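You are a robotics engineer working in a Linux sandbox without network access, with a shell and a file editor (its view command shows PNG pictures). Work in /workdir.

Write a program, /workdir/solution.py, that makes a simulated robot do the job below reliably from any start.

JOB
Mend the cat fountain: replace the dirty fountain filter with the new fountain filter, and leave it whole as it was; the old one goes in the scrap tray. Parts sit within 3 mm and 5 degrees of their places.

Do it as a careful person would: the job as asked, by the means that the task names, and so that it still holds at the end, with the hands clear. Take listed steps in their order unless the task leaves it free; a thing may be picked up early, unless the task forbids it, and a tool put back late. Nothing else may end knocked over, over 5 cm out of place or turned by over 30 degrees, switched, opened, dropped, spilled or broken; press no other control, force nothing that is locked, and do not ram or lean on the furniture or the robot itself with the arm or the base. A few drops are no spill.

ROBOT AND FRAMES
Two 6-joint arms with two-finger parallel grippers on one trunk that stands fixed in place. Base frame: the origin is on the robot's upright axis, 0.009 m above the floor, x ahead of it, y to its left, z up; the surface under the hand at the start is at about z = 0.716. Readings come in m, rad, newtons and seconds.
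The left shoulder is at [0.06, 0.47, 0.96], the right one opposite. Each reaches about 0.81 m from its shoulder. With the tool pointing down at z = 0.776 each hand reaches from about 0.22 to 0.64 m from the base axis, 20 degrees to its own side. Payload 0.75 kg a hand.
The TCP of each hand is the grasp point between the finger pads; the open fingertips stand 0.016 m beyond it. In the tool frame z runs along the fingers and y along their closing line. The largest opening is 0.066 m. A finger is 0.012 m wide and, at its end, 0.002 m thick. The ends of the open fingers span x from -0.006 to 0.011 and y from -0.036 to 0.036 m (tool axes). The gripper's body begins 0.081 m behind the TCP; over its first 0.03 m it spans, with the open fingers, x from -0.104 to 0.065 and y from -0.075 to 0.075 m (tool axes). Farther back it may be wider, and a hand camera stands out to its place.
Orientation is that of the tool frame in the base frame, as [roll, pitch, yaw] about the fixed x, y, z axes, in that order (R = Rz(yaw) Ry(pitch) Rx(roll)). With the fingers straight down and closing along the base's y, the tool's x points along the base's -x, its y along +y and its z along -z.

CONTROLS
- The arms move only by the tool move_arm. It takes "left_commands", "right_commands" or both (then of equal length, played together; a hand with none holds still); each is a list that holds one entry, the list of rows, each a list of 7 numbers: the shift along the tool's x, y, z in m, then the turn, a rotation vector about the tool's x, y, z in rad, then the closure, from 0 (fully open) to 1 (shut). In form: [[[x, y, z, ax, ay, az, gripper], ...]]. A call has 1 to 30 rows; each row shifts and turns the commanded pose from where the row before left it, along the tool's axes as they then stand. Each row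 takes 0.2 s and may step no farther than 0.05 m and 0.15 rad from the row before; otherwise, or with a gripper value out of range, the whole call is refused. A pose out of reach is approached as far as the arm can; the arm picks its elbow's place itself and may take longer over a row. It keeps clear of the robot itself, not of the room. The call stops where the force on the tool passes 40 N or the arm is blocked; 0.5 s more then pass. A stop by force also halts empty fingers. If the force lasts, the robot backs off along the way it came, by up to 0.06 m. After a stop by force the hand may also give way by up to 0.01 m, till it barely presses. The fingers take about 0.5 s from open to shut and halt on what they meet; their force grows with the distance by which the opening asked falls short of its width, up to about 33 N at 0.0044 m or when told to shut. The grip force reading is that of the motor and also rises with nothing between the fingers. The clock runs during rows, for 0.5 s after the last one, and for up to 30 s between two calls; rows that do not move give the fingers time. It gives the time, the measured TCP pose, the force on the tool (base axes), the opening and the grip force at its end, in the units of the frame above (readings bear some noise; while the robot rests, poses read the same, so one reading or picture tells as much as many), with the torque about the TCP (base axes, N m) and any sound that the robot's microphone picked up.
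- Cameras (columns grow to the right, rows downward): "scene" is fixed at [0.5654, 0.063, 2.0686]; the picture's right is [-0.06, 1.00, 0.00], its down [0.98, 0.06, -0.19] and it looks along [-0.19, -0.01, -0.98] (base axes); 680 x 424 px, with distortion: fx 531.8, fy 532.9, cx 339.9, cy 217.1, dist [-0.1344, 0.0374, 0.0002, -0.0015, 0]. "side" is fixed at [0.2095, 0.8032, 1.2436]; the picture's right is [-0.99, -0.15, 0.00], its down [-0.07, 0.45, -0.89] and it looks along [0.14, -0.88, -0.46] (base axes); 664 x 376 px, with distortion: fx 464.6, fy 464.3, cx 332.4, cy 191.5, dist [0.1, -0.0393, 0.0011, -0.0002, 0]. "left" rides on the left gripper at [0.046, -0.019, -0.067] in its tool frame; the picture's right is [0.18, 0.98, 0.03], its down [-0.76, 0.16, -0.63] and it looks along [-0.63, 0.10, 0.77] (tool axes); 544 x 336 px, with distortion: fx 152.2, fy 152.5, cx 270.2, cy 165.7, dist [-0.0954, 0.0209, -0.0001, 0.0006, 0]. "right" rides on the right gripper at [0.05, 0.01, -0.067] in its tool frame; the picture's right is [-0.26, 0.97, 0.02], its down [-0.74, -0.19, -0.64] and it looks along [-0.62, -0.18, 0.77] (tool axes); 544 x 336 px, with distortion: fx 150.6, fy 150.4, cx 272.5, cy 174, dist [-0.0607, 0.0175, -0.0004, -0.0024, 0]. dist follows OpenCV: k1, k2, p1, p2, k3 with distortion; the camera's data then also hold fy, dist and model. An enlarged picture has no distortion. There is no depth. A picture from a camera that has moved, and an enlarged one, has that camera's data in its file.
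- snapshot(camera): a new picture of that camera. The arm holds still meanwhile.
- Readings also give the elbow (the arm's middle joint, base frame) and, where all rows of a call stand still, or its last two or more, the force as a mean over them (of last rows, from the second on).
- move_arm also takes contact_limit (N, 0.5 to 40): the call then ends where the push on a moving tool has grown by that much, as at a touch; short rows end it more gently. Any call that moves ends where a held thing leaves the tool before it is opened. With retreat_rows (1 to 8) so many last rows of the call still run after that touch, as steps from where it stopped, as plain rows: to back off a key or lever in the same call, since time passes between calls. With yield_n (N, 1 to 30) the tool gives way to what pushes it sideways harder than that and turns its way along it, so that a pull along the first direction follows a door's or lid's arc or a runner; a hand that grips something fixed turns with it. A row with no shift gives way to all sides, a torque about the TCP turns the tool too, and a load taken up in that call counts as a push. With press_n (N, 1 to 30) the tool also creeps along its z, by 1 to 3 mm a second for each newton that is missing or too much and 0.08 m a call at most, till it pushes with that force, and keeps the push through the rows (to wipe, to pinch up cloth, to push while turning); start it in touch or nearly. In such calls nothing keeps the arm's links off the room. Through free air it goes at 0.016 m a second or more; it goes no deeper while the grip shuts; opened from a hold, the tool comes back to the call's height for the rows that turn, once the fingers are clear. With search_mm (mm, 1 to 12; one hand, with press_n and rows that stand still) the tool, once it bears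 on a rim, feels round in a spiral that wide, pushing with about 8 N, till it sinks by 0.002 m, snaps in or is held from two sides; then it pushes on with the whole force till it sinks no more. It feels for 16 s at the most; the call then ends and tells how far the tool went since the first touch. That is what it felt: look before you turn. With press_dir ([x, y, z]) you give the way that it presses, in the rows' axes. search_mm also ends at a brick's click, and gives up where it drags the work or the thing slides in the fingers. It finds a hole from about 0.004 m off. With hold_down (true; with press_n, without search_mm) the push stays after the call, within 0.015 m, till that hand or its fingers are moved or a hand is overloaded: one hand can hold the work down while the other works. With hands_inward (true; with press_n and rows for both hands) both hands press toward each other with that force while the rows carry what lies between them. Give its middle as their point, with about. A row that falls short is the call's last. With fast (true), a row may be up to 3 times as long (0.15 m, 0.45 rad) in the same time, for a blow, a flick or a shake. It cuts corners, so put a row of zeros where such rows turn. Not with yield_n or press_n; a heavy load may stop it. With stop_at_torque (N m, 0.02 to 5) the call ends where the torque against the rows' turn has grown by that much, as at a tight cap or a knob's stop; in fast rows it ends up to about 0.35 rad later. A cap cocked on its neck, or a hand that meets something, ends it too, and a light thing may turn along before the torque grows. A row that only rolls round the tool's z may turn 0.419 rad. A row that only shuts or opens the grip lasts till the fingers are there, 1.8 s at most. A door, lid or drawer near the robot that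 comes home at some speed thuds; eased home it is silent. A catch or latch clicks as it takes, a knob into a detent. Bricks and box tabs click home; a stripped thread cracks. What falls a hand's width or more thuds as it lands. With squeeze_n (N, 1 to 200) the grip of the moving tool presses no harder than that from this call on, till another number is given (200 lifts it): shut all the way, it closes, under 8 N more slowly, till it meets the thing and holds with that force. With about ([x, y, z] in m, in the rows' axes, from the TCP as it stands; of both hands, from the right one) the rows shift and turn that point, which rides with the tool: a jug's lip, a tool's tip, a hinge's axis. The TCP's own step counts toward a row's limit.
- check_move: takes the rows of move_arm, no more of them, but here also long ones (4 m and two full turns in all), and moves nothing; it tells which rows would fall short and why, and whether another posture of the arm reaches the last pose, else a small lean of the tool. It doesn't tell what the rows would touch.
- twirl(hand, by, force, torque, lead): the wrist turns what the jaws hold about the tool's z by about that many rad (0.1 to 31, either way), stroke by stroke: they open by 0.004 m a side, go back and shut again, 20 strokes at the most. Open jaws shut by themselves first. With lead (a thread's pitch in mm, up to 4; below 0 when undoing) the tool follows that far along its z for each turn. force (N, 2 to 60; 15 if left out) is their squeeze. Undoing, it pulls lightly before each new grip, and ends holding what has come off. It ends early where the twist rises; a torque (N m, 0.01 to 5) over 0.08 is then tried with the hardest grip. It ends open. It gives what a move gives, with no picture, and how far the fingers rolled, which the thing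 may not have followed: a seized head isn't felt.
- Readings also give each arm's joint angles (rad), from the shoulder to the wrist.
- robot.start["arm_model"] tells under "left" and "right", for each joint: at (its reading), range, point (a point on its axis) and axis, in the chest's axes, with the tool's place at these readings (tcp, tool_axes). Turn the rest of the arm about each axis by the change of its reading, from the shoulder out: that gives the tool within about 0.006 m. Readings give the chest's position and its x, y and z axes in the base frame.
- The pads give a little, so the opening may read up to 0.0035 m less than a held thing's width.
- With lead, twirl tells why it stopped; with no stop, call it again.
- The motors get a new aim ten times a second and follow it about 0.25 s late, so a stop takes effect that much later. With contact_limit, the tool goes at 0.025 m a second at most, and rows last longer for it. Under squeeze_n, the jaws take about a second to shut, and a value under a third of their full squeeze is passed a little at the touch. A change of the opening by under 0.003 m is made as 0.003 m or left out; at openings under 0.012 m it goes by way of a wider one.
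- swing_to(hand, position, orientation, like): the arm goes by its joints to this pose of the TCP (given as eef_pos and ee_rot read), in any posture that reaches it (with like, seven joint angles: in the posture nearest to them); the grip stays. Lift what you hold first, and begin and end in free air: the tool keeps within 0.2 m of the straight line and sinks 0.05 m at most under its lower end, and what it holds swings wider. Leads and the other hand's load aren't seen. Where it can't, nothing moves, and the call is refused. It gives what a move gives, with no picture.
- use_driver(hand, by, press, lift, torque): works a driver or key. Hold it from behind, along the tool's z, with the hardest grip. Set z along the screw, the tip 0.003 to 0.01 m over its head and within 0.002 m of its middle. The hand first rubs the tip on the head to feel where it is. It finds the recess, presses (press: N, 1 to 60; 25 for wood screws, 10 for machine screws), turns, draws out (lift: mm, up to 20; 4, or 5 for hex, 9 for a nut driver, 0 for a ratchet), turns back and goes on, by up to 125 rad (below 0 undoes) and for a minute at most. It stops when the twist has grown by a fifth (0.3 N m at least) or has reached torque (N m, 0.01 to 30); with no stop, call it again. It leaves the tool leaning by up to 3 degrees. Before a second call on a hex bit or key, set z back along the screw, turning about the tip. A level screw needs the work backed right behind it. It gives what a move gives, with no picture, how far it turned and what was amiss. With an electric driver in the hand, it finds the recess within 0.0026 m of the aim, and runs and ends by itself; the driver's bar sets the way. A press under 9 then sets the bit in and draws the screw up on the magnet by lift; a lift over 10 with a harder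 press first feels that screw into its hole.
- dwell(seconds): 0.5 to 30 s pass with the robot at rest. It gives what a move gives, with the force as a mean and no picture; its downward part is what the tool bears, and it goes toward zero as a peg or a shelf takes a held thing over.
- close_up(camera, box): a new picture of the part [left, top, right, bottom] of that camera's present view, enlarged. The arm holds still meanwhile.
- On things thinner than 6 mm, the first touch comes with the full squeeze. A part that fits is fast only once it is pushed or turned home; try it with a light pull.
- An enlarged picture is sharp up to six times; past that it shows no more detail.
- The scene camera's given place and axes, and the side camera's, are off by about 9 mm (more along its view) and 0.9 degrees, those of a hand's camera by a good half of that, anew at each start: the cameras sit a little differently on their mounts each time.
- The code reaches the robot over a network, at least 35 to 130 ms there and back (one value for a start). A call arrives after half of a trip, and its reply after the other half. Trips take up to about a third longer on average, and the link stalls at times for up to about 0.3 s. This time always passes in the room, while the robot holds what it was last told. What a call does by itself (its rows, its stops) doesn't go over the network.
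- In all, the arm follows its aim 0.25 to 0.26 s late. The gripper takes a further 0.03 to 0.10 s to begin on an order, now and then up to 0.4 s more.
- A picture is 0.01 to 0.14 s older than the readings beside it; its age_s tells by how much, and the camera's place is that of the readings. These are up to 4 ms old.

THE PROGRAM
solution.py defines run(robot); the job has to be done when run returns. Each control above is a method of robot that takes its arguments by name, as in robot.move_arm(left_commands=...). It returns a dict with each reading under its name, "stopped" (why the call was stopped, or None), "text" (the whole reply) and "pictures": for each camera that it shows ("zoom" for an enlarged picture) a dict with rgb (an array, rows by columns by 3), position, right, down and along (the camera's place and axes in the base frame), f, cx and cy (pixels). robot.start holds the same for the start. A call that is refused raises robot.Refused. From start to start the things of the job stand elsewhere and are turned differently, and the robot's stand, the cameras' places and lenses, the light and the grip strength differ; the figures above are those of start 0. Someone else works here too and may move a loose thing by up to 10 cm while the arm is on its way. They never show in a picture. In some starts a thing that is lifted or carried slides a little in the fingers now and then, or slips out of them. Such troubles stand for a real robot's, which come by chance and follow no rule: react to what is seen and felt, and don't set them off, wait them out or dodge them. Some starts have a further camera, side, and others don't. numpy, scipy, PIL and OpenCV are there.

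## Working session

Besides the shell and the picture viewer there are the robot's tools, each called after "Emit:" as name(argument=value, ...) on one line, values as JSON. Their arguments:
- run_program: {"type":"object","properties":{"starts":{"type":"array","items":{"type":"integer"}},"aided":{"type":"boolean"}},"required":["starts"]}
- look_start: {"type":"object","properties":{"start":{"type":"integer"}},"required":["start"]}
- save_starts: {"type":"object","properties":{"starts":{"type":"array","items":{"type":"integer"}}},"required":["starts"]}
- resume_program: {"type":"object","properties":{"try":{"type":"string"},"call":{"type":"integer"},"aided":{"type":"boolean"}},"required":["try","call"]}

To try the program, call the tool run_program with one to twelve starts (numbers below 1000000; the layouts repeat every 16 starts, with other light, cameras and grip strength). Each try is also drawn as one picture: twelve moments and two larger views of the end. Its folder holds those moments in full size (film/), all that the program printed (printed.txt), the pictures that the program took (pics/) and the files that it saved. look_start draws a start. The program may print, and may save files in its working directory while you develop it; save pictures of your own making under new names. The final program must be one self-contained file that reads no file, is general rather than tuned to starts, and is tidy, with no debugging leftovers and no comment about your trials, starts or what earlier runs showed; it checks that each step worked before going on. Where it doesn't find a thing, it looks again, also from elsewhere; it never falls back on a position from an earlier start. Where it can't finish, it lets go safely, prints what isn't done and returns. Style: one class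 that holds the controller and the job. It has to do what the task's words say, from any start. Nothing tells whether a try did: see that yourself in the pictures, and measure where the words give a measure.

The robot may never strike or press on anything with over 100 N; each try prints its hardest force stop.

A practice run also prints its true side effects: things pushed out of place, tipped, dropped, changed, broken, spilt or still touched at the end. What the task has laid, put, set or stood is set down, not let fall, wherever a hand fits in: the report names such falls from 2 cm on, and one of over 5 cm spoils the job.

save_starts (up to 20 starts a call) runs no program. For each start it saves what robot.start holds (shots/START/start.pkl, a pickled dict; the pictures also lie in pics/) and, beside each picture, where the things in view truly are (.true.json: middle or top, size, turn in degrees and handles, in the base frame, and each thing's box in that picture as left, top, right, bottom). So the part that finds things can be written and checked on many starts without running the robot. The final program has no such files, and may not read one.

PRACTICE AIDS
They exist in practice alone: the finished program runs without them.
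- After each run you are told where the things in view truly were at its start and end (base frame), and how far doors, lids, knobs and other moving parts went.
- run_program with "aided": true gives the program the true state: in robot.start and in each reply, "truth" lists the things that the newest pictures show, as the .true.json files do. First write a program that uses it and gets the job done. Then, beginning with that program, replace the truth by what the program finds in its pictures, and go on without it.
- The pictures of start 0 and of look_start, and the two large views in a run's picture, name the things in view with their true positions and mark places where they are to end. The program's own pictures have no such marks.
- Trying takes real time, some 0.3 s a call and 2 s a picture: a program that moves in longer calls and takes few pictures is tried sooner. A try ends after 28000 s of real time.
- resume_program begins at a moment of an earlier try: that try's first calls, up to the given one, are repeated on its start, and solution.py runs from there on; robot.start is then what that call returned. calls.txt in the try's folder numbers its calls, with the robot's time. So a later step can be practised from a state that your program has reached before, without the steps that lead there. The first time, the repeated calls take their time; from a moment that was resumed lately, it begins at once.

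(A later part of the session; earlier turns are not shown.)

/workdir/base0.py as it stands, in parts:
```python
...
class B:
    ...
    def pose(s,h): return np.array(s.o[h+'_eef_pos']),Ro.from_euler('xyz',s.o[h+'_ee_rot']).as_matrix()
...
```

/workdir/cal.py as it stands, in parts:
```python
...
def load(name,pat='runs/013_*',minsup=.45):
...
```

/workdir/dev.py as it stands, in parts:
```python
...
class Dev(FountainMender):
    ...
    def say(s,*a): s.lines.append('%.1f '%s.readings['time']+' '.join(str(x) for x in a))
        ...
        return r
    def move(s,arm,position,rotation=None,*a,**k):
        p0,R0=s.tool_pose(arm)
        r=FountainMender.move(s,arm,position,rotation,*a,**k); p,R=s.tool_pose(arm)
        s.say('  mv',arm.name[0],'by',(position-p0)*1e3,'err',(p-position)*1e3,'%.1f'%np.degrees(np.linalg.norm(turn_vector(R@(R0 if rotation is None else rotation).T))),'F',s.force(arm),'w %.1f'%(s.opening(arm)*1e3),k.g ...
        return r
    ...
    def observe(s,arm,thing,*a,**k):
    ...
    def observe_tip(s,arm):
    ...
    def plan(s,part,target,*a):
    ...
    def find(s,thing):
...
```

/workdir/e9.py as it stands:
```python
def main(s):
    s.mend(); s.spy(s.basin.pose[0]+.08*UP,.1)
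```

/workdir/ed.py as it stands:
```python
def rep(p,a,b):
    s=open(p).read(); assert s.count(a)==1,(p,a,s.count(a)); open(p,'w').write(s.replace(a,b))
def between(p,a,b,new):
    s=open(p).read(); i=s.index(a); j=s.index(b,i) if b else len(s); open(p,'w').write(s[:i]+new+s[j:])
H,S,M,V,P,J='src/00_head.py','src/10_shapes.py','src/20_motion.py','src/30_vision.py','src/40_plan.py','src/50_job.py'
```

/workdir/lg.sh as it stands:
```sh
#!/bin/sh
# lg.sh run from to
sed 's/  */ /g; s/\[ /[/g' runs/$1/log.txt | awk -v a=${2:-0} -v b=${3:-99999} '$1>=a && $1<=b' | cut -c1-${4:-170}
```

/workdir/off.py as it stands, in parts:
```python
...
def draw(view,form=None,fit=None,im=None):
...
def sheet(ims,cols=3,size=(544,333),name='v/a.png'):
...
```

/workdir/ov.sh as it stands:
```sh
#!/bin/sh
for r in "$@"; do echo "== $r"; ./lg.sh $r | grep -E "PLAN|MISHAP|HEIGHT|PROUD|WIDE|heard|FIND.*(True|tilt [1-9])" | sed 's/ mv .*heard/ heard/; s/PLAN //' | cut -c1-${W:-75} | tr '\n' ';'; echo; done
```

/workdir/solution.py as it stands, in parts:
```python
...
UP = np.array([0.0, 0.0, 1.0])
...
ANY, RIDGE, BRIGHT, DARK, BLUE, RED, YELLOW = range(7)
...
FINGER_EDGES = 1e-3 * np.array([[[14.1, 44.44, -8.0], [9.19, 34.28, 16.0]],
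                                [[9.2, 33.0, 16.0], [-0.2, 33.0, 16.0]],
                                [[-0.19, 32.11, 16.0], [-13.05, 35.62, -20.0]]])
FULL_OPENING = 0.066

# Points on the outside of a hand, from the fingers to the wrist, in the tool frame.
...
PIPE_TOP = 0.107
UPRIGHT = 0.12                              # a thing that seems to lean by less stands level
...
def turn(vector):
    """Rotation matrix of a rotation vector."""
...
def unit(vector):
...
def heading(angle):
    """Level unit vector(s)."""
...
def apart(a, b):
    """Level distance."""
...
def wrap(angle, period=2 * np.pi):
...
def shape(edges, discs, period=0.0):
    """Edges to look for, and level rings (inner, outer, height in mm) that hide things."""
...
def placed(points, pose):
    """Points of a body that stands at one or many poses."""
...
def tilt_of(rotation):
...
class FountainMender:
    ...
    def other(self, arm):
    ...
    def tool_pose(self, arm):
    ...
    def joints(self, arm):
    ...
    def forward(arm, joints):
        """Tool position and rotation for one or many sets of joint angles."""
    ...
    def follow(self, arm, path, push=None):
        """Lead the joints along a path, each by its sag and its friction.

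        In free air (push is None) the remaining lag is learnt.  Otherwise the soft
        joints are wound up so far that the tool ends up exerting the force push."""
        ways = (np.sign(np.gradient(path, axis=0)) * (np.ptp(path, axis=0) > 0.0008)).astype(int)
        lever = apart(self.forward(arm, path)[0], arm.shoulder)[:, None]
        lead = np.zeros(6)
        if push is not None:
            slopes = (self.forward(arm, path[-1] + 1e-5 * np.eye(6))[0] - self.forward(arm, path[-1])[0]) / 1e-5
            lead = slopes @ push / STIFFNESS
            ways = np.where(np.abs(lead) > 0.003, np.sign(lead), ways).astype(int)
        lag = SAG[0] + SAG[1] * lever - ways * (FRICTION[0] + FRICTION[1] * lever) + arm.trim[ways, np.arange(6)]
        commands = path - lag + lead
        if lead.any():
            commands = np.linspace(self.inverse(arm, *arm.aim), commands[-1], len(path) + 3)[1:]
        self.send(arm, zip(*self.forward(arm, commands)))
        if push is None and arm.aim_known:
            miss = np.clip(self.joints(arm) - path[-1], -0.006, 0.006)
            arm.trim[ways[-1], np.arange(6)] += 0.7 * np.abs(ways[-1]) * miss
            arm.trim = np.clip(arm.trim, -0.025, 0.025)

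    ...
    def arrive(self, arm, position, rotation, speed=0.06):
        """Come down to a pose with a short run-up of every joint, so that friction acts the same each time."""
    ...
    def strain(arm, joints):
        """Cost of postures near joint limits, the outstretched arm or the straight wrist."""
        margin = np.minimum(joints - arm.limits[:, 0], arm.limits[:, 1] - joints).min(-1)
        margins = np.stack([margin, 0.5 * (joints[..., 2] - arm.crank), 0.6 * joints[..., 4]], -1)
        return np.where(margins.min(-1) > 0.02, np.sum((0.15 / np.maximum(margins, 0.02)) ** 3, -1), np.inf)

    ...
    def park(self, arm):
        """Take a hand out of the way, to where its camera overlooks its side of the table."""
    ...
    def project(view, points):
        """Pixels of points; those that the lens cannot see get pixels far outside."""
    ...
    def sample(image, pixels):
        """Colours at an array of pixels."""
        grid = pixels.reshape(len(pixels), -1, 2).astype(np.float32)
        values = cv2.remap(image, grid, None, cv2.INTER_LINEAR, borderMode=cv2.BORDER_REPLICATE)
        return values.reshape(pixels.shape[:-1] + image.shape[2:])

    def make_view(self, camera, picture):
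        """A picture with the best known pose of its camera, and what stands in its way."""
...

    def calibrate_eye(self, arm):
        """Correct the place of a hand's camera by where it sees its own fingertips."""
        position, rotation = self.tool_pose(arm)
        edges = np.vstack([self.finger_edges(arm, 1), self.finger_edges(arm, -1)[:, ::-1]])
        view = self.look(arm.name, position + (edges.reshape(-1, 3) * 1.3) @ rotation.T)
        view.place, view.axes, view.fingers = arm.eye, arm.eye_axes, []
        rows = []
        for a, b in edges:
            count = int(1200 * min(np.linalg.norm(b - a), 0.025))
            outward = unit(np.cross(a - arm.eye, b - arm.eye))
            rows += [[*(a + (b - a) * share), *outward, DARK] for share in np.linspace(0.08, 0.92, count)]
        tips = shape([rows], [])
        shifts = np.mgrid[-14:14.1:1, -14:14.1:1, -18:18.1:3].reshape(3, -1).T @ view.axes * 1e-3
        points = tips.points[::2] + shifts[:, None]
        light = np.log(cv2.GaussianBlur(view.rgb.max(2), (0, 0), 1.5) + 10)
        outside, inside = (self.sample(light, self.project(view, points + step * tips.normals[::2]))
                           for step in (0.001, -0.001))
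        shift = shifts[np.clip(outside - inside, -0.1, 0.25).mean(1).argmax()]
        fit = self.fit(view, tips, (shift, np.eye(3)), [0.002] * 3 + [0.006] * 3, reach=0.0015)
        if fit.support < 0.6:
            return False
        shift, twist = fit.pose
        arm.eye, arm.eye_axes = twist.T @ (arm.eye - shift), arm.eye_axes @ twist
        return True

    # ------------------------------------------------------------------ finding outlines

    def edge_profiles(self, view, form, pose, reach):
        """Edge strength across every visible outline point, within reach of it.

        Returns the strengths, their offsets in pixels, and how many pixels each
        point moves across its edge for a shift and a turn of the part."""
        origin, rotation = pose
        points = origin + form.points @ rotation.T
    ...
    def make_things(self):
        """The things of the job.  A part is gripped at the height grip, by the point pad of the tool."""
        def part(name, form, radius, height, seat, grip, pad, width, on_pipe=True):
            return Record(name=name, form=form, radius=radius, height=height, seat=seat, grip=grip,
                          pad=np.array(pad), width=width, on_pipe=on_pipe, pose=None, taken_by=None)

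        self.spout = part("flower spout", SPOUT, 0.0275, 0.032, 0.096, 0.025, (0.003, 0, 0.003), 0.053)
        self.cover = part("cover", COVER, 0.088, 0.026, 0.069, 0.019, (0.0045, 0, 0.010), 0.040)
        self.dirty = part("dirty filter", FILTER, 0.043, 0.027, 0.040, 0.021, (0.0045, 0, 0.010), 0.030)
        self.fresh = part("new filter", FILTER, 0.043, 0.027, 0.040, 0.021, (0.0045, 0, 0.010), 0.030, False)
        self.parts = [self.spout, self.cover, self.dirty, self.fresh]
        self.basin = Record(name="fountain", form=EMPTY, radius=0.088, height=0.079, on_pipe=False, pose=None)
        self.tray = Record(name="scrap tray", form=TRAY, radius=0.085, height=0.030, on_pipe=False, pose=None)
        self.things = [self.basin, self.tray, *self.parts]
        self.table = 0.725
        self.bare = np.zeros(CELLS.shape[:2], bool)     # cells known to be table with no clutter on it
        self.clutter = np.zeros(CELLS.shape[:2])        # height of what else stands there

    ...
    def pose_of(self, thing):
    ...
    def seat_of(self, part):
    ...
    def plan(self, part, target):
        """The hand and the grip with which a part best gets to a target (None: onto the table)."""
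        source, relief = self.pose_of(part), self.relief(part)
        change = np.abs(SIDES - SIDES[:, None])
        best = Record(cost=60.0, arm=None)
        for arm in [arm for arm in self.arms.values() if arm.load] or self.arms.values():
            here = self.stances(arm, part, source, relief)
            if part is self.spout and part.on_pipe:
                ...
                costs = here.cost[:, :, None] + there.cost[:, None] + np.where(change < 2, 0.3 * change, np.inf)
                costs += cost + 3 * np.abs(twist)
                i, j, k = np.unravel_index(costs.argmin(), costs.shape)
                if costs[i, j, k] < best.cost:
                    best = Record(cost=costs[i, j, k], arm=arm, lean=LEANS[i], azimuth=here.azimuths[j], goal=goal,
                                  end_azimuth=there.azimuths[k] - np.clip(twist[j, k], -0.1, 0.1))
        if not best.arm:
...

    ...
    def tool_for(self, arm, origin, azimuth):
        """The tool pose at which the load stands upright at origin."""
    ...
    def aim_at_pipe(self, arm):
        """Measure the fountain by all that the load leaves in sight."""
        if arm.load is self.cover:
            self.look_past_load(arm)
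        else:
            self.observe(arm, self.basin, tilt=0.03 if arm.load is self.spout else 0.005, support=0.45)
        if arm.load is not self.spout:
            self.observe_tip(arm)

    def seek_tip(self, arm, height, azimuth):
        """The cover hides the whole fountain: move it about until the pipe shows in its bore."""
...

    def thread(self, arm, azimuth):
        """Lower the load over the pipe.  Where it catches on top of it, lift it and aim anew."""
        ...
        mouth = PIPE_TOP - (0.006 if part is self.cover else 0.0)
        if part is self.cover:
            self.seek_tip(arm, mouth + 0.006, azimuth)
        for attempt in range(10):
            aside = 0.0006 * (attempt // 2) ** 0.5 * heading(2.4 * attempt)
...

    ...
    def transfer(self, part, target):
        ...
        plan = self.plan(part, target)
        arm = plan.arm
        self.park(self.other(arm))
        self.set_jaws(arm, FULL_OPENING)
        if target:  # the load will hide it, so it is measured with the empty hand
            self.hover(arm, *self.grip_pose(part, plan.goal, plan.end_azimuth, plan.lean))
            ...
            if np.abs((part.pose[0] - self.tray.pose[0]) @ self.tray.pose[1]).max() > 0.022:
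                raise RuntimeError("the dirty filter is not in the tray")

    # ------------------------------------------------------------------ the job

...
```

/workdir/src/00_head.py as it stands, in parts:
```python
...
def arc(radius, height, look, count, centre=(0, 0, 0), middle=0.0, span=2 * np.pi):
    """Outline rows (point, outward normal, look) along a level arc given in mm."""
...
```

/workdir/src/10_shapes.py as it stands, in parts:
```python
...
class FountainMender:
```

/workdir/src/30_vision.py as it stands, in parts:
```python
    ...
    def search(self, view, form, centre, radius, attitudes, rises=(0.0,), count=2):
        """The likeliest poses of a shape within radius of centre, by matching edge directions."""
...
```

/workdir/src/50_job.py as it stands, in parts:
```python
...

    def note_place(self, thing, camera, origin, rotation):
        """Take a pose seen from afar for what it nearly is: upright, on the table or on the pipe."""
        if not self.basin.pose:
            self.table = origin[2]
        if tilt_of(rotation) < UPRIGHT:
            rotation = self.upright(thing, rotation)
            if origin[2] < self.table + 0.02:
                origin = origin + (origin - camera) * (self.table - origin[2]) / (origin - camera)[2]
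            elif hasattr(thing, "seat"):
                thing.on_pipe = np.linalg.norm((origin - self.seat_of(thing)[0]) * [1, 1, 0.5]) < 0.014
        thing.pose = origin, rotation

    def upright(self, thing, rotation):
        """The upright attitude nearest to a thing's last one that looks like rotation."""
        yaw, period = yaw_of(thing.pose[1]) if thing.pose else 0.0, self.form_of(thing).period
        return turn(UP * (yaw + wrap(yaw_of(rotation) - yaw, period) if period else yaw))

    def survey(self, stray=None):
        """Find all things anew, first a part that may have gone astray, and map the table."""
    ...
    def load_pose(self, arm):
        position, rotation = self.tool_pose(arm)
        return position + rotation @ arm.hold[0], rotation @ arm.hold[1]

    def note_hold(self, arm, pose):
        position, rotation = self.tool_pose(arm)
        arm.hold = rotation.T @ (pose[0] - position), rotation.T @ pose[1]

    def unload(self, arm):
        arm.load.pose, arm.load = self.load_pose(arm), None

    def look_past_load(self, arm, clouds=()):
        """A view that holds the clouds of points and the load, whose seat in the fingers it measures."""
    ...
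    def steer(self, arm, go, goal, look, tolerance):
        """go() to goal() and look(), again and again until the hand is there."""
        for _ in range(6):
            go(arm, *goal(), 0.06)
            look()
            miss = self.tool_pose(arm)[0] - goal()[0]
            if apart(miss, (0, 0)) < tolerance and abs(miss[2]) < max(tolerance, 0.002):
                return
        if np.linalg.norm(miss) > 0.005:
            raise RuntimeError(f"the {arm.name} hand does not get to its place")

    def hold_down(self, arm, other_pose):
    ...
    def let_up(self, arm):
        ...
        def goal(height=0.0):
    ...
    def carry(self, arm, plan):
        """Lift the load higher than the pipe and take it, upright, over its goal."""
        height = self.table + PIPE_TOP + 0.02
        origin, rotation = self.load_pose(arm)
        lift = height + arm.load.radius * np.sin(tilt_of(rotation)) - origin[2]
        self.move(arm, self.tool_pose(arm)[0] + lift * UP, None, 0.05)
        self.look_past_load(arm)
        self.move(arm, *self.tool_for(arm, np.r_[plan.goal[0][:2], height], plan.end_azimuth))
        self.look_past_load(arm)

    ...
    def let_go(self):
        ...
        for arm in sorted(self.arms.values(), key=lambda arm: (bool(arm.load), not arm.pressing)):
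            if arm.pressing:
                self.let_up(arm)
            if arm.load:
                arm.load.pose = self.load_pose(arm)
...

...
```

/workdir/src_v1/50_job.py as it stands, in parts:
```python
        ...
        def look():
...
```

```bash
cd /workdir && python3 - <<'EOF'
from ed import *
between(V,"    def calibrate_eye","    # ------------------------------------------------------------------ finding outlines",'''    def fingertip_view(self, arm):
        """A view of a hand's own fingertips, in the tool frame."""
        view = self.look(arm.name, placed(1.3 * FINGERTIPS.reshape(-1, 3), self.tool_pose(arm)))
        view.place, view.axes, view.fingers = arm.eye, arm.eye_axes, []
        return view

    def calibrate_eye(self, arm):
        """Correct the place of a hand's camera by where it sees the fingertips, before four backgrounds."""
        views = [self.fingertip_view(arm)]
        self.park(arm)
        position, rotation = self.tool_pose(arm)
        for angle in (0.6, -0.6, 0):
            self.move(arm, position, turn(angle * UP) @ rotation)
            views.append(self.fingertip_view(arm))
        tips = shape([[*(a + (b - a) * share), *unit(np.cross(a - arm.eye, b - arm.eye)), ANY]
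                      for a, b in FINGERTIPS for share in np.linspace(0.08, 0.92, 24)], [])
        shifts = 1e-3 * np.mgrid[-16:16:0.8, -16:16:0.8, -20:21:2].reshape(3, -1).T @ arm.eye_axes
        points, contrast = tips.points[::3] + shifts[:, None], 0
        for view in views:
            light = np.log(cv2.GaussianBlur(view.rgb.max(2), (0, 0), 1.5) + 10)
            outside, inside = (self.sample(light, self.project(view, points + step * tips.normals[::3]))
                               for step in (0.0008, -0.0008))
            contrast += np.minimum(np.abs(outside - inside), 0.25).mean(1)
        guess = shifts[contrast.argmax()], np.eye(3)
        fits = [self.fit(view, tips, guess, [0.002] * 3 + [0.006] * 3, 0.0015) for view in views]
        middle = np.median([fit.pose[0] for fit in fits], axis=0)
        fit = min(fits, key=lambda fit: np.linalg.norm(fit.pose[0] - middle))
        if fit.support < 0.6:
            raise RuntimeError(f"the {arm.name} camera does not see its fingertips")
        shift, twist = fit.pose
        self.say('EYE', arm.name, shift * 1e3, [round(float(fit.support), 2) for fit in fits])  # DEV
        arm.eye, arm.eye_axes = twist.T @ (arm.eye - shift), arm.eye_axes @ twist

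''')
rep(H,"FULL_OPENING = 0.066\n","FINGERTIPS = np.vstack([FINGER_EDGES, FINGER_EDGES[:, ::-1] * [1, -1, 1]])\nFULL_OPENING = 0.066\n")
rep(V,'''        grid = pixels.reshape(len(pixels), -1, 2).astype(np.float32)
        values = cv2.remap(image, grid, None, cv2.INTER_LINEAR, borderMode=cv2.BORDER_REPLICATE)
        return values.reshape(pixels.shape[:-1] + image.shape[2:])
''','''        grid = pixels.reshape(len(pixels), -1, 2).astype(np.float32)
        values = [cv2.remap(image, grid[first:first + 30000], None, cv2.INTER_LINEAR, borderMode=cv2.BORDER_REPLICATE)
                  for first in range(0, len(grid), 30000)]
        return np.vstack(values).reshape(pixels.shape[:-1] + image.shape[2:])
''')
between(M,"        if push is None and arm.aim_known:","    def move(",'''        miss = np.abs(ways[-1]) * wrap(self.joints(arm) - path[-1])
        if push is None and arm.aim_known:
            arm.trim[ways[-1], np.arange(6)] += 0.7 * np.clip(miss, -0.006, 0.006)
            arm.trim = np.clip(arm.trim, -0.025, 0.025)
        elif push is None:
            arm.aim = self.forward(arm, commands[-1] + np.clip(miss, -0.02, 0.02))

''')
rep(M,"0.5 * (joints[..., 2] - arm.crank),","0.5 * (joints[..., 2] - arm.crank - 0.33),")
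between(J,"    def note_place","    def upright",'''    def note_place(self, thing, camera, origin, rotation):
        """Take a pose seen from afar for what it nearly is: upright, on the table or on the pipe."""
        def at_height(height):
            return camera + (origin - camera) * (height - camera[2]) / (origin - camera)[2]

        if not self.basin.pose:
            self.table = origin[2]
        level = tilt_of(rotation) < UPRIGHT
        if level:
            rotation = self.upright(thing, rotation)
        if thing is self.basin or apart(origin, self.basin.pose[0]) > self.basin.radius:
            origin = at_height(self.table + thing.form.discs[0, 1] * np.sin(tilt_of(rotation)))
        elif level:
            seat = self.seat_of(thing)[0]
            thing.on_pipe = apart(at_height(seat[2]), seat) < 0.012 and origin[2] < seat[2] + 0.045
        thing.pose = origin, rotation

''')
rep(J,'''        for _ in range(6):
            go(arm, *goal(), 0.06)
            look()
            miss = self.tool_pose(arm)[0] - goal()[0]
            if apart(miss, (0, 0)) < tolerance and abs(miss[2]) < max(tolerance, 0.002):
                return
        if np.linalg.norm(miss) > 0.005:
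            raise RuntimeError(f"the {arm.name} hand does not get to its place")
''','''        for count in range(6):
            go(arm, *goal(), 0.06)
            look()
            miss = self.tool_pose(arm)[0] - goal()[0]
            if apart(miss, (0, 0)) < tolerance and abs(miss[2]) < max(tolerance, 0.002):
                return
            if count > 2 and np.linalg.norm(miss) > tolerance + 0.004:
                raise RuntimeError(f"the {arm.name} hand does not get to its place")
''')
rep(J,'''        origin, rotation = self.load_pose(arm)
        lift = height + arm.load.radius * np.sin(tilt_of(rotation)) - origin[2]
        self.move(arm, self.tool_pose(arm)[0] + lift * UP, None, 0.05)
        self.look_past_load(arm)
''','''        position, rotation = self.tool_pose(arm)

        def lifted():
            origin, axes = self.load_pose(arm)
            lift = height + arm.load.radius * np.sin(tilt_of(axes)) - origin[2]
            return np.r_[position[:2], self.tool_pose(arm)[0][2] + lift], rotation

        self.steer(arm, self.move, lifted, lambda: self.look_past_load(arm), 0.006)
''')
rep(J,"        height = self.table + PIPE_TOP + 0.02\n","        height = self.table + PIPE_TOP + 0.026\n")
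rep(J,'''            if arm.pressing:
                self.let_up(arm)
''','''            arm.trim *= 0.3
            if arm.pressing:
                self.let_up(arm)
''')
EOF
grep -n "stray" src/50_job.py; cat src/*.py dev.py e9.py > solution.py; python3 -c "import solution"; ./ov.sh 020_start0 020_start4 020_start5 020_start15;  for r in 0 4 5 15; do ./lg.sh 020_start$r | grep -E " tip " | awk '{printf "%s %s%s; ",$4,$6,","$7}'; echo; done
```

```text
66:    def survey(self, stray=None):
67:        """Find all things anew, first a part that may have gone astray, and map the table."""
68:        if stray:
69:            stray.pose, stray.on_pipe = self.pose_of(stray), False
70:            self.find(stray)
72:            if thing is not stray and not thing.on_pipe:
== 020_start0
11.1 flower spout left cost 5.3 [24. -99.9 -81.5] [500. 200. 721.];23.0 flower spout left cost 5.2 [24. -111.1 -92.6] [490. 195. 712.3];54.2 heard: pop;88.6 cover left cost 5.5 [24. 18.9 63.5] [410. 430. 712.3];129.5 dirty filter right cost 5.3 [24. 85.2 79.6] [471.8 -129.8 716.3];178.1 new filter left cost 4.0 [24. -107.6 -121.1] [408.4 37.5 754.6];258.9 HEIGHT [-0.6 -0.5 0.6];263.0 cover left cost 4.0 [24. 64.1 21. ] [407.1 37.1 779.7];330.6 HEIGHT [-0. -0.3 5.3];334.7 PROUD 10.4;354.5 PROUD 3.3;354.5 flower spout left cost 4.6 [24. -92.9 -111.5] [414.2 36. 811.4];408.3 HEIGHT [-0.2 -1.1 1. ];409.7 heard: snap;
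== 020_start4
10.9 flower spout left cost 5.2 [24. -103. -88.5] [425. 180. 727.9];22.7 flower spout right cost 5.3 [24. 101.9 92.3] [335. -220. 715.5];68.4 heard: pop;100.7 cover left cost 5.8 [24. -12.6 53.6] [365. 380. 715.5];143.4 dirty filter right cost 5.4 [24. 11.3 -6.7] [502.3 -179.8 719.5];186.2 new filter left cost 4.4 [24. -110.2 -92.9] [427.2 -15.1 760.3];270.2 HEIGHT [0.1 -1.1 0.8];274.4 cover left cost 4.2 [24. 54.6 -10.9] [424.1 -8.4 782.8];335.0 HEIGHT [0.5 -0.7 3.1];339.1 PROUD 4.8;339.1 flower spout right cost 4.3 [24. 92.6 102.1] [427.6 -12.1 819.8];394.5 HEIGHT [1.6 4. 10.5];408.4 HEIGHT [0.6 1.4 0.5];412.8 heard: snap;
== 020_start5
10.8 flower spout left cost 4.9 [24. -128.7 -139.3] [250. 150. 724.8];21.5 flower spout left cost 5.0 [24. -128.5 -128.6] [255. 150. 723.3];52.8 heard: pop;88.8 cover left cost 5.4 [24. 11.5 54.6] [350. 390. 723.3];132.3 dirty filter right cost 4.4 [24. 127.1 148.3] [408.6 -194.5 727.3];179.6 new filter left cost 4.2 [24. -100.8 -118.9] [352.6 -14.2 752.4];244.0 HEIGHT [-0.4 -1.8 0.3];248.1 cover left cost 3.9 [24. 54.6 11.1] [357.8 -15.9 789.7];301.5 HEIGHT [-0.3 0.6 1.5];305.9 PROUD 2.2;305.9 flower spout left cost 4.4 [32. -129.3 -128.6] [359.4 -9.4 815.7];347.1 HEIGHT [1. -0.8 1. ];351.4 heard: snap;
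== 020_start15
11.0 flower spout left cost 4.4 [24. -125.1 -123.6] [275. 265. 738.9];20.3 flower spout left cost 4.4 [24. -124.8 -122.3] [285. 265. 733.];47.5 heard: pop;81.2 cover left cost 5.4 [24. 45.3 100.6] [355. 525. 733.];122.5 dirty filter right cost 7.6 [38. 50.2 -1. ] [498.9 -114. 737. ];144.7 load 33 0.78/0.72 WIDE grip-pad [-1.3 -0.5 -0.2] turn [0.2 0.3 0.2];148.3 load 34 0.50/0.71 WIDE grip-pad [-1.3 -0.5 -0.2] turn [0. 0. 0.];166.4 new filter left cost 3.6 [24. -101.5 -124.9] [413.6 117.5 767.6];229.4 HEIGHT [-1.1 -0.8 0.5];234.2 cover left cost 3.3 [24. 100.5 44.9] [403.4 127.6 800.5];285.7 HEIGHT [-0.7 0.5 3.6];290.4 PROUD 3.6;290.4 flower spout left cost 3.3 [24. -122.8 -124.9] [405.3 133.3 826. ];330.1 HEIGHT [0.5 -0.4 0.7];333.1 heard: snap;
1.37 [-0.2,0.8]; 1.18 [-0.4,0.6]; 1.18 [-0.4,0.5]; 1.22 [-0.2,0.6]; 1.07 [-0.1,0.4]; 1.13 [-0.2,0.1]; 1.15 [-0.2,0.1]; 0.83 [1.5,1.3]; 0.97 [-0.1,0.7]; 0.81 [-0.3,0.3]; 1.15 [0.6,-0.8]; 1.16 [-0.,0.2]; 1.15 [0.3,-0.3]; 1.09 [-0.3,0.; 1.40 [0.2,0.1]; 
1.42 [-1.1,1.2]; 0.68 [-1.5,1.; 0.40 [0.,0.]; 1.22 [-1.3,0.7]; 0.95 [-1.,1.]; 0.66 [-1.3,0.8]; 1.41 [-0.6,0.1]; 1.27 [-3.2,-1.9]; 1.28 [0.2,-0.4]; 1.26 [-0.5,0.5]; 1.20 [0.4,0.; 1.45 [-0.5,-0.8]; 
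1.27 [-0.5,1.8]; 1.10 [-0.5,1.6]; 1.20 [-0.2,-0.; 1.38 [-1.3,-0.; 1.33 [0.1,-0.1]; 1.38 [0.1,-0.1]; 
1.42 [-0.1,1.6]; 1.25 [-0.1,1.4]; 1.31 [-0.2,1.3]; 1.43 [0.1,-0.1]; 0.63 [2.6,-2.; 1.14 [-0.3,0.1]; 1.08 [0.,-0.5]; 1.46 [0.1,-0.2]; 
```

```bash
cd /workdir && python3 - <<'EOF'
from ed import *
rep(J,'''        if thing is self.basin or apart(origin, self.basin.pose[0]) > self.basin.radius:
''','''        if thing is self.cover and level and origin[2] > self.table + 0.045:
            thing.on_pipe = True
        elif thing is self.basin or apart(origin, self.basin.pose[0]) > self.basin.radius:
''')
rep(J,'''        """Find all things anew, first a part that may have gone astray, and map the table."""
        if stray:
            stray.pose, stray.on_pipe = self.pose_of(stray), False
            self.find(stray)
        for thing in self.things:
            if thing is not stray and not thing.on_pipe:
''','''        """Find all things anew, among them a part that may have gone astray, and map the table."""
        if stray:
            stray.pose, stray.on_pipe = self.pose_of(stray), False
        for thing in self.things:
            if not thing.on_pipe:
''')
rep(P,"self.things = [self.basin, self.tray, *self.parts]","self.things = [self.cover, self.basin, self.tray, self.spout, self.dirty, self.fresh]")
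rep(J,'''        if arm.load is self.cover:
            self.look_past_load(arm)
        else:
            self.observe(arm, self.basin, tilt=0.03 if arm.load is self.spout else 0.005, support=0.45)
        if arm.load is not self.spout:
            self.observe_tip(arm)
''','''        if arm.load is self.spout:
            self.observe(arm, self.basin, tilt=0.03, support=0.45)
            return True
        self.look_past_load(arm)
        return self.observe_tip(arm)
''')
between(J,"    def seek_tip","    def thread",'''    def seek_pipe(self, arm, height, azimuth):
        """Move the load about over the fountain until the pipe is made out."""
        for count in range(12):
            aside = 0.004 * count ** 0.5 * heading(2.4 * count)
            self.arrive(arm, *self.tool_for(arm, self.basin.pose[0] + aside + height * UP, azimuth))
            if self.aim_at_pipe(arm):
                return
        raise RuntimeError(f"the pipe is not seen through the {arm.load.name}")

''')
rep(J,'''        if part is self.cover:
            self.seek_tip(arm, mouth + 0.006, azimuth)
''','''        if part is not self.cover:
            self.observe(arm, self.basin, 0.015, 0.01, 0.45)
        self.seek_pipe(arm, mouth + 0.007, azimuth)
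''')
rep(P,"pose=None, taken_by=None)","pose=None, taken_by=None, failed=[])")
rep(P,'''                costs += cost + 3 * np.abs(twist)
''','''                costs += cost + 3 * np.abs(twist)
                for failed in part.failed:
                    costs += 1.5 * (arm is failed.arm) * (np.abs(wrap(there.azimuths - failed.end_azimuth)) < 0.25)
                    costs += 1.5 * (arm is failed.arm) * (np.abs(wrap(here.azimuths - failed.azimuth)) < 0.25)[:, None]
''')
rep(J,'''        arm = plan.arm
        self.park(self.other(arm))
''','''        arm = plan.arm
        part.failed.append(plan)  # until it has worked
        self.park(self.other(arm))
''')
rep(J,'''                raise RuntimeError("the dirty filter is not in the tray")
''','''                raise RuntimeError("the dirty filter is not in the tray")
        part.failed.clear()
''')
EOF
cat src/*.py dev.py e9.py > solution.py; python3 -c "import solution"
```

```text
(no output)
```

Emit:
run_program(starts=[12,14,28,7,9,10,11,3], aided=true)

```text
start 12: the program ran to its end; ended at 581 s after 528 calls; force stops 0; side effects: none; picture: runs/022_start12/film.png
truly, at the start (base frame, m): cat fountain basin middle [0.327, 0.027, 0.778], turned -32.0 degrees; new fountain filter middle [0.471, 0.17, 0.738], turned -75.0 degrees; fountain cover middle [0.327, 0.027, 0.807], turned -32.0 degrees; flower spout middle [0.327, 0.027, 0.836], turned -32.0 degrees; scrap top [0.574, 0.0, 0.728], turned -37.0 degrees; leaflet middle [0.654, 0.248, 0.82], turned -35.0 degrees; scrap tray middle [0.574, 0.0, 0.739], turned -37.0 degrees
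truly, at the end (base frame, m): cat fountain basin middle [0.326, 0.026, 0.778], turned -33.0 degrees; new fountain filter middle [0.326, 0.026, 0.778], turned -65.0 degrees; fountain cover middle [0.326, 0.025, 0.807], turned -12.0 degrees; flower spout middle [0.326, 0.026, 0.836], turned -27.0 degrees; dirty fountain filter middle [0.575, -0.001, 0.742], turned -82.0 degrees; scrap top [0.574, 0.0, 0.728], turned -37.0 degrees; nose cone middle [0.14, 0.506, 0.734], turned -26.0 degrees; brass thumb nut middle [0.26, 0.75, 0.732], turned 9.0 degrees
Mishap: the pipe is not seen through the new filter.
Mishap: the new filter slipped out of the fingers.
The fountain is mended.

start 14: the program ran to its end; ended at 362 s after 311 calls; force stops 0; side effects: none; picture: runs/022_start14/film.png
truly, at the start (base frame, m): cat fountain basin middle [0.468, -0.108, 0.784], turned -78.0 degrees; new fountain filter middle [0.364, 0.129, 0.744], turned 24.0 degrees; fountain cover middle [0.468, -0.108, 0.813], turned -78.0 degrees; flower spout middle [0.468, -0.108, 0.842], turned -78.0 degrees; scrap top [0.387, -0.267, 0.735], turned -95.0 degrees; scrap tray middle [0.387, -0.267, 0.746], turned -95.0 degrees
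truly, at the end (base frame, m): cat fountain basin middle [0.469, -0.107, 0.784], turned -77.0 degrees; new fountain filter middle [0.468, -0.107, 0.784], turned 31.0 degrees; fountain cover middle [0.468, -0.107, 0.813], turned -80.0 degrees; flower spout middle [0.469, -0.107, 0.842], turned -78.0 degrees; dirty fountain filter middle [0.391, -0.26, 0.748], turned -86.0 degrees; scrap top [0.387, -0.267, 0.735], turned -95.0 degrees; scrap tray middle [0.387, -0.267, 0.746], turned -95.0 degrees
The fountain is mended.

start 28: the program ran to its end; ended at 420 s after 314 calls; force stops 0; side effects: none; picture: runs/022_start28/film.png
truly, at the start (base frame, m): cat fountain basin middle [0.304, -0.063, 0.77], turned -77.0 degrees; new fountain filter middle [0.507, -0.065, 0.73], turned -120.0 degrees; fountain cover middle [0.304, -0.063, 0.799], turned -77.0 degrees; flower spout middle [0.304, -0.063, 0.828], turned -77.0 degrees; scrap top [0.459, -0.257, 0.721], turned -82.0 degrees; scrap tray middle [0.459, -0.257, 0.732], turned -82.0 degrees; leaflet middle [0.692, -0.138, 0.813], turned -80.0 degrees
truly, at the end (base frame, m): cat fountain basin middle [0.303, -0.057, 0.77], turned -79.0 degrees; new fountain filter middle [0.303, -0.057, 0.77], turned -86.0 degrees; fountain cover middle [0.304, -0.058, 0.799], turned -81.0 degrees; flower spout middle [0.303, -0.057, 0.828], turned -78.0 degrees; dirty fountain filter middle [0.456, -0.257, 0.734], turned -104.0 degrees; scrap top [0.459, -0.257, 0.721], turned -82.0 degrees; nose cone middle [0.51, 0.407, 0.726], turned -71.0 degrees
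The fountain is mended.

start 7: the program ran to its end; ended at 425 s after 335 calls; force stops 0; side effects: none; picture: runs/022_start7/film.png
truly, at the start (base frame, m): cat fountain basin middle [0.365, -0.112, 0.772], turned -85.0 degrees; new fountain filter middle [0.429, 0.06, 0.732], turned -154.0 degrees; fountain cover middle [0.365, -0.112, 0.801], turned -85.0 degrees; flower spout middle [0.365, -0.112, 0.831], turned -85.0 degrees; scrap top [0.365, -0.321, 0.723], turned -111.0 degrees; scrap tray middle [0.365, -0.321, 0.734], turned -111.0 degrees; leaflet middle [0.676, -0.084, 0.815], turned -81.0 degrees; nose cone middle [0.578, 0.285, 0.728], turned -155.0 degrees
truly, at the end (base frame, m): cat fountain basin middle [0.366, -0.11, 0.772], turned -85.0 degrees; new fountain filter middle [0.366, -0.11, 0.772], turned -149.0 degrees; fountain cover middle [0.365, -0.109, 0.801], turned -82.0 degrees; flower spout middle [0.366, -0.11, 0.831], turned -85.0 degrees; dirty fountain filter middle [0.364, -0.318, 0.736], turned -108.0 degrees; scrap top [0.365, -0.321, 0.723], turned -111.0 degrees; scrap tray middle [0.365, -0.321, 0.734], turned -111.0 degrees
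The fountain is mended.

start 9: the program ran to its end; ended at 412 s after 305 calls; force stops 0; side effects: none; picture: runs/022_start9/film.png
truly, at the start (base frame, m): cat fountain basin middle [0.453, -0.004, 0.786], turned -104.0 degrees; new fountain filter middle [0.497, 0.264, 0.746], turned 140.0 degrees; fountain cover middle [0.453, -0.004, 0.815], turned -104.0 degrees; flower spout middle [0.453, -0.004, 0.844], turned -104.0 degrees; scrap top [0.555, -0.221, 0.737], turned -110.0 degrees; scrap tray middle [0.555, -0.221, 0.748], turned -110.0 degrees
truly, at the end (base frame, m): cat fountain basin middle [0.454, -0.004, 0.786], turned -104.0 degrees; new fountain filter middle [0.454, -0.005, 0.786], turned 95.0 degrees; fountain cover middle [0.454, -0.005, 0.815], turned -102.0 degrees; flower spout middle [0.454, -0.004, 0.844], turned -103.0 degrees; dirty fountain filter middle [0.552, -0.22, 0.75], turned -129.0 degrees; scrap top [0.555, -0.221, 0.737], turned -110.0 degrees
The fountain is mended.

start 10: the program ran to its end; ended at 606 s after 520 calls; force stops 0; side effects: none; picture: runs/022_start10/film.png
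truly, at the start (base frame, m): cat fountain basin middle [0.366, -0.008, 0.782], turned -96.0 degrees; new fountain filter middle [0.474, 0.215, 0.742], turned 104.0 degrees; fountain cover middle [0.366, -0.008, 0.811], turned -96.0 degrees; flower spout middle [0.366, -0.008, 0.84], turned -96.0 degrees; scrap top [0.508, -0.2, 0.733], turned -85.0 degrees; scrap tray middle [0.508, -0.2, 0.744], turned -85.0 degrees
truly, at the end (base frame, m): cat fountain basin middle [0.37, -0.011, 0.782], turned -95.0 degrees; new fountain filter middle [0.37, -0.012, 0.782], turned 79.0 degrees; fountain cover middle [0.37, -0.012, 0.811], turned -99.0 degrees; flower spout middle [0.37, -0.011, 0.84], turned -96.0 degrees; dirty fountain filter middle [0.507, -0.196, 0.746], turned -119.0 degrees; scrap top [0.508, -0.2, 0.733], turned -85.0 degrees; nose cone middle [0.52, 0.47, 0.738], turned -61.0 degrees; three-vaned rotor middle [0.516, 0.657, 0.745], turned -48.0 degrees
Mishap: the cover is not seen as it should be.
The fountain is mended.

start 11: the program ran to its end; ended at 398 s after 328 calls; force stops 0; side effects: none; picture: runs/022_start11/film.png
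truly, at the start (base frame, m): cat fountain basin middle [0.424, -0.032, 0.77], turned -84.0 degrees; new fountain filter middle [0.379, 0.166, 0.73], turned -17.0 degrees; fountain cover middle [0.424, -0.032, 0.799], turned -84.0 degrees; flower spout middle [0.424, -0.032, 0.828], turned -84.0 degrees; scrap top [0.513, -0.237, 0.721], turned -97.0 degrees; leaflet middle [0.723, 0.089, 0.812], turned -55.0 degrees; scrap tray middle [0.513, -0.237, 0.732], turned -97.0 degrees; nose cone middle [0.511, 0.415, 0.726], turned -90.0 degrees
truly, at the end (base frame, m): cat fountain basin middle [0.425, -0.033, 0.77], turned -84.0 degrees; new fountain filter middle [0.425, -0.034, 0.77], turned -58.0 degrees; fountain cover middle [0.426, -0.035, 0.799], turned -84.0 degrees; flower spout middle [0.425, -0.033, 0.828], turned -84.0 degrees; dirty fountain filter middle [0.518, -0.239, 0.734], turned -106.0 degrees; scrap top [0.513, -0.237, 0.721], turned -97.0 degrees; three-vaned rotor middle [0.505, 0.643, 0.733], turned -138.0 degrees; nose cone middle [0.511, 0.415, 0.726], turned -90.0 degrees
The fountain is mended.

start 3: the program ran to its end; ended at 447 s after 366 calls; force stops 0; side effects: none; picture: runs/022_start3/film.png
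truly, at the start (base frame, m): cat fountain basin middle [0.425, -0.001, 0.775], turned -115.0 degrees; new fountain filter middle [0.34, 0.19, 0.735], turned 67.0 degrees; fountain cover middle [0.425, -0.001, 0.803], turned -115.0 degrees; flower spout middle [0.425, -0.001, 0.833], turned -115.0 degrees; scrap top [0.389, -0.182, 0.725], turned -107.0 degrees; scrap tray middle [0.389, -0.182, 0.736], turned -107.0 degrees; leaflet middle [0.635, -0.027, 0.817], turned -103.0 degrees
truly, at the end (base frame, m): cat fountain basin middle [0.425, 0.0, 0.775], turned -115.0 degrees; new fountain filter middle [0.424, 0.0, 0.775], turned 20.0 degrees; fountain cover middle [0.425, 0.0, 0.803], turned -111.0 degrees; flower spout middle [0.425, 0.0, 0.833], turned -118.0 degrees; dirty fountain filter middle [0.389, -0.185, 0.739], turned -110.0 degrees; scrap top [0.389, -0.182, 0.725], turned -107.0 degrees
Mishap: the new filter is not seen as it should be.
The fountain is mended.
```

```bash
cd /workdir && cat > an17.py <<'EOF'
import re,glob,numpy as np
Y={0:-103,5:-110,12:-32,14:-78,15:-91,4:-78,28:-77,7:-85,9:-104,10:-96,11:-84,3:-115,2:-72,13:-86}
E={'020_start0':21,'020_start5':1,'020_start14':-5,'020_start15':-1,'020_start4':0,'022_start12':21,'022_start14':-3,'022_start28':-2,'022_start7':3,'022_start9':2,'022_start10':-4,'022_start11':0,'022_start3':4}
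for r in E:
    L=open(f'runs/{r}/log.txt').read().split('\n'); y=Y[int(r[9:])]; out=[]; cur=False; az=[]
    for l in L:
        if 'PLAN' in l:
            cur='PLAN cover' in l
            if cur: a=[float(x) for x in re.search(r'\[(.*?)\]',l)[1].split()]; az.append(a); out.append('|')
        elif cur and 'jaws' in l and ' w 6' not in l: out.append(re.search(r' w (\S+)',l)[1]); nxt=True
        elif cur and ' mv ' in l and ' w 6' not in l:
            w=re.search(r' w (\S+)',l)[1]
            if out[-1]!='|' and out[-1][0]!='P' and abs(float(w)-float(out[-1].strip('>')))>.5: out.append('>'+w)
        elif 'PROUD' in l: out.append('P'+l.split()[-1])
    print(r,'err',E[r],'rel %.1f'%((az[0][1]-y)%45),' '.join(out))
EOF
python3 an17.py; W=60 ./ov.sh 022_start12 022_start10
```

```text
020_start0 err 21 rel 31.9 | 41.0 | 41.3 P10.4 39.8 >38.9 P3.3
020_start5 err 1 rel 31.5 | 40.3 | 40.3 P2.2
020_start14 err -5 rel 13.3 | 40.3 >38.4 | 38.4 | | 38.4 | | 39.9 >38.4 P4.1
020_start15 err -1 rel 1.3 | 41.4 | 41.4 P3.6
020_start4 err 0 rel 20.4 | 38.2 | 38.4 P4.8
022_start12 err 21 rel 38.0 | 40.9 >38.3 | 38.3 P12.7 38.9 P2.4
022_start14 err -3 rel 14.9 | 38.8 | 38.4 P3.7
022_start28 err -2 rel 16.5 | 40.1 | 39.8 >38.4 P9.2 39.6 >38.9 P2.2
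022_start7 err 3 rel 42.6 | 41.5 | 41.0 P10.3 41.3 P3.3
022_start9 err 2 rel 28.7 | 38.5 | 38.3 P2.4
022_start10 err -4 rel 33.5 | 38.1 | | 41.4 P9.7 41.4 P11.1 41.4 P9.2 41.1 P3.6
022_start11 err 0 rel 5.0 | 41.3 | 41.3 P3.7
022_start3 err 4 rel 32.7 | 40.7 | 40.3 P3.9
== 022_start12
27.1 flower spout left cost 4.4 [24. -128.7 -120.4] [275. 21;37.1 flower spout left cost 4.5 [24. -129. -121.5] [275. 200;67.8 heard: pop;103.0 cover left cost 4.9 [24. -129. -91.3] [355. 355. 728.2;137.4 dirty filter right cost 9.1 [38. 101.6 52.2] [568.7 -8;173.0 load 40 0.72/0.69 WIDE grip-pad [0. -0.1 -1.4] turn [0;190.1 new filter left cost 5.2 [12. -6.6 -29.2] [325.3 24.9 ;259.6 MISHAP the pipe is not seen through the new filter;260.9 new filter left cost 4.1 [12. -27.9 84.2] [355. 545. 7;266.2 MISHAP the new filter slipped out of the fingers;274.8 FIND new filter views 86 87 0.95 [446.5 308.4 736.1] t;274.8 new filter left cost 5.3 [24. 47.3 86.3] [350. 555. 72;317.0 new filter left cost 3.6 [24. -54.8 -129.4] [324.9 23.;398.4 HEIGHT [0. -1.7 0. ];402.5 cover left cost 3.7 [24. -92.1 -129.8] [325.3 24.9 795;450.0 HEIGHT [-2. -1.7 21.7];465.3 HEIGHT [-0.8 -0.7 7.7];469.3 PROUD 12.7;487.6 PROUD 2.4;487.6 flower spout left cost 4.0 [24. -121.7 -125.1] [326.5 ;514.6 HEIGHT [0.1 0.2 10.5];523.7 HEIGHT [-0.8 -2.1 11. ];543.4 HEIGHT [0.3 0.1 9.2];560.7 HEIGHT [0.5 1.2 0.7];564.9 heard: snap;
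== 022_start10
27.5 flower spout left cost 4.9 [24. -105.6 -109.1] [320. 17;38.9 flower spout right cost 4.9 [24. 106.3 93.4] [335. -210;84.7 heard: pop;101.8 load 25 0.75/0.80 WIDE grip-pad [-1.1 0.4 -0.4] turn [;118.6 cover left cost 5.5 [24. -107.5 -90.2] [345. 365. 733.;166.6 dirty filter right cost 4.7 [24. 26.3 1.4] [509.2 -195;192.7 load 39 0.66/0.71 WIDE grip-pad [-1. 0.1 -1. ] turn [0;196.0 load 40 0.66/0.70 WIDE grip-pad [-0.3 0.3 -2.4] turn [;213.9 new filter left cost 4.7 [24. 8.6 -17.3] [374.4 -19.6 ;271.4 HEIGHT [-0.4 -2. 55.4];302.9 HEIGHT [0.8 -0.1 0.4];306.9 cover left cost 4.0 [24. -90.7 -107.5] [369.1 -2.4 797;327.7 MISHAP the cover is not seen as it should be;339.0 cover left cost 5.0 [24. -66. -82.9] [367.6 -6.3 802.3;399.8 HEIGHT [-1.4 -2.9 22.3];421.1 HEIGHT [1.7 -0.8 7. ];425.0 PROUD 9.7;445.6 PROUD 11.1;465.3 PROUD 9.2;483.9 PROUD 3.6;483.9 flower spout right cost 4.2 [24. 93.5 106.4] [372.9 -9;539.9 HEIGHT [-0.4 1.3 11.2];556.4 HEIGHT [-1. 1.9 10.8];567.3 HEIGHT [1.3 -1.2 10.2];582.7 HEIGHT [1.1 0.6 1. ];588.2 heard: snap;
```

```bash
cd /workdir && cat > tips.py <<'EOF'
"""tips.py run t0 t1"""
import sys
from off import *
def crop(v,n=160,marks=()):
    form,pose=v.screens[-1]; top=form.discs[:,2].max()
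    U=FountainMender.project(v,placed(arc(8.5,top*1e3,0,30)[:,:3],pose)); c=(U.min(0)+U.max(0))/2; k=n/np.ptp(U,axis=0).max()/1.05
    im=cv2.warpAffine(draw(v),np.array([[k,0,n/2-k*c[0]],[0,k,n/2-k*c[1]]]),(n,n),flags=cv2.INTER_CUBIC)
    for P,col in marks:
        for u in (FountainMender.project(v,P)-c)*k+n/2: cv2.circle(im,(int(u[0]*8),int(u[1]*8)),7,col,-1,cv2.LINE_AA,3)
    return im
ims=[]
for v in pickle.load(open(f'runs/{sys.argv[1]}/views.pkl','rb')):
    if hasattr(v,'tip') and float(sys.argv[2])<v.time<float(sys.argv[3]):
        top=placed(np.array([[0,0,.026]]),v.screens[-1][1])[0]
        im=crop(v,160,[(v.tip[0]+arc(3.3,0,0,16)[:,:3],(0,255,0))]); cv2.putText(im,f'{v.n} {v.tip[1]:.2f} a{np.degrees(np.arccos(unit(v.place-top)[2])):.0f}',(2,12),0,.45,(0,0,255),1); ims.append(im)
sheet(ims,12,(160,160))
EOF
python3 tips.py 022_start12 190 400; ./lg.sh 022_start12 259 300 130 | grep -v FIND
```

```text
259.6 load 73 0.78/0.72 grip-pad [-2. 0. 0.7] turn [-0.1 -0.1 -0. ]
259.6 tip 74 -0.71 d [0. 0.] off [3.5 13. 73.3]
259.6 MISHAP the pipe is not seen through the new filter
260.9 jaws r w 65.8 0.0 moved [0. 0. 0.] F [10.6 -1.9 5.7] 
260.9 PLAN new filter left cost 4.1 [12. -27.9 84.2] [355. 545. 728.2]
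262.1 mv l by [0. 0. 23.6] err [-0.1 -1.5 -1.3] 0.2 F [2.2 -3. -8.8] w 28.7 
262.1 load 75 0.81/0.72 grip-pad [-2.1 0. 1.8] turn [-0.3 0.8 -0.1]
266.2 MISHAP the new filter slipped out of the fingers
267.6 jaws l w 66.1 0.0 moved [0.2 0.2 0. ] F [2.3 0.2 0.2] 
268.6 mv l by [0. 0. 12.] err [-0.6 -0.3 -2.1] 0.4 F [0.9 0.6 -8.9] w 66.1 
272.2 travel l err [-1. -2.1 0.8] q [-0.2 -0.5 2. -0. 1.7 -1.4] 
274.0 jaws r w 65.8 0.1 moved [0. 0. 0.] F [2.9 -1.9 2.9] 
274.8 PLAN new filter left cost 5.3 [24. 47.3 86.3] [350. 555. 728.2]
282.3 jaws l w 66.1 0.1 moved [0. 0. 0.] F [-1.2 -3.1 3.7] 
286.1 travel l err [0.8 -0.7 1.1] q [0.6 0.4 1.6 -0.4 1.3 -1.6] 
286.1 see 91 FILTER 0.97/1.00 FILTER 0.98/1.00 FILTER 0.98/1.00 d [2.8 3.2 -5. ] skew [1.4 -2.6]
289.1 mv l by [3.4 2.9 -115.1] err [-1.2 0.8 -1.2] 0.2 F [1.7 -2.4 5.8] w 66.1 
289.1 see 92 FILTER 0.96/0.93 FILTER 0.96/0.93 FILTER 0.95/0.93 d [-6.8 1.9 -0.6] skew [1.4 -2.6]
290.7 mv l by [-8.6 3. -29.2] err [0.2 0.5 -0.8] 0.2 F [3.1 -1.8 5.8] w 66.1 
290.7 see 93 FILTER 0.91/0.88 FILTER 0.91/0.88 d [-1.5 0.8 0.3] skew [1.4 -2.6]
292.2 jaws l w 30.4 33.0 moved [-0.6 0.2 -0.6] F [5.1 -4.6 8.7] 
295.4 mv l by [0. 0. 135.7] err [-0.8 0.2 -2.1] 0.3 F [0.3 0.7 -9.6] w 30.4 
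295.4 load 94 0.86/0.72 grip-pad [-0.4 -0. -1.8] turn [-0.2 0.7 -0.1]
298.5 mv l by [-89.1 241.5 -2.9] err [-0.6 -0.4 0.1] 0.1 F [15.6 -1.5 -3.5] w 30.4 
298.5 load 95 0.81/0.72 grip-pad [-0.4 -0.1 -1.8] turn [-0.1 -0. -0. ]
```

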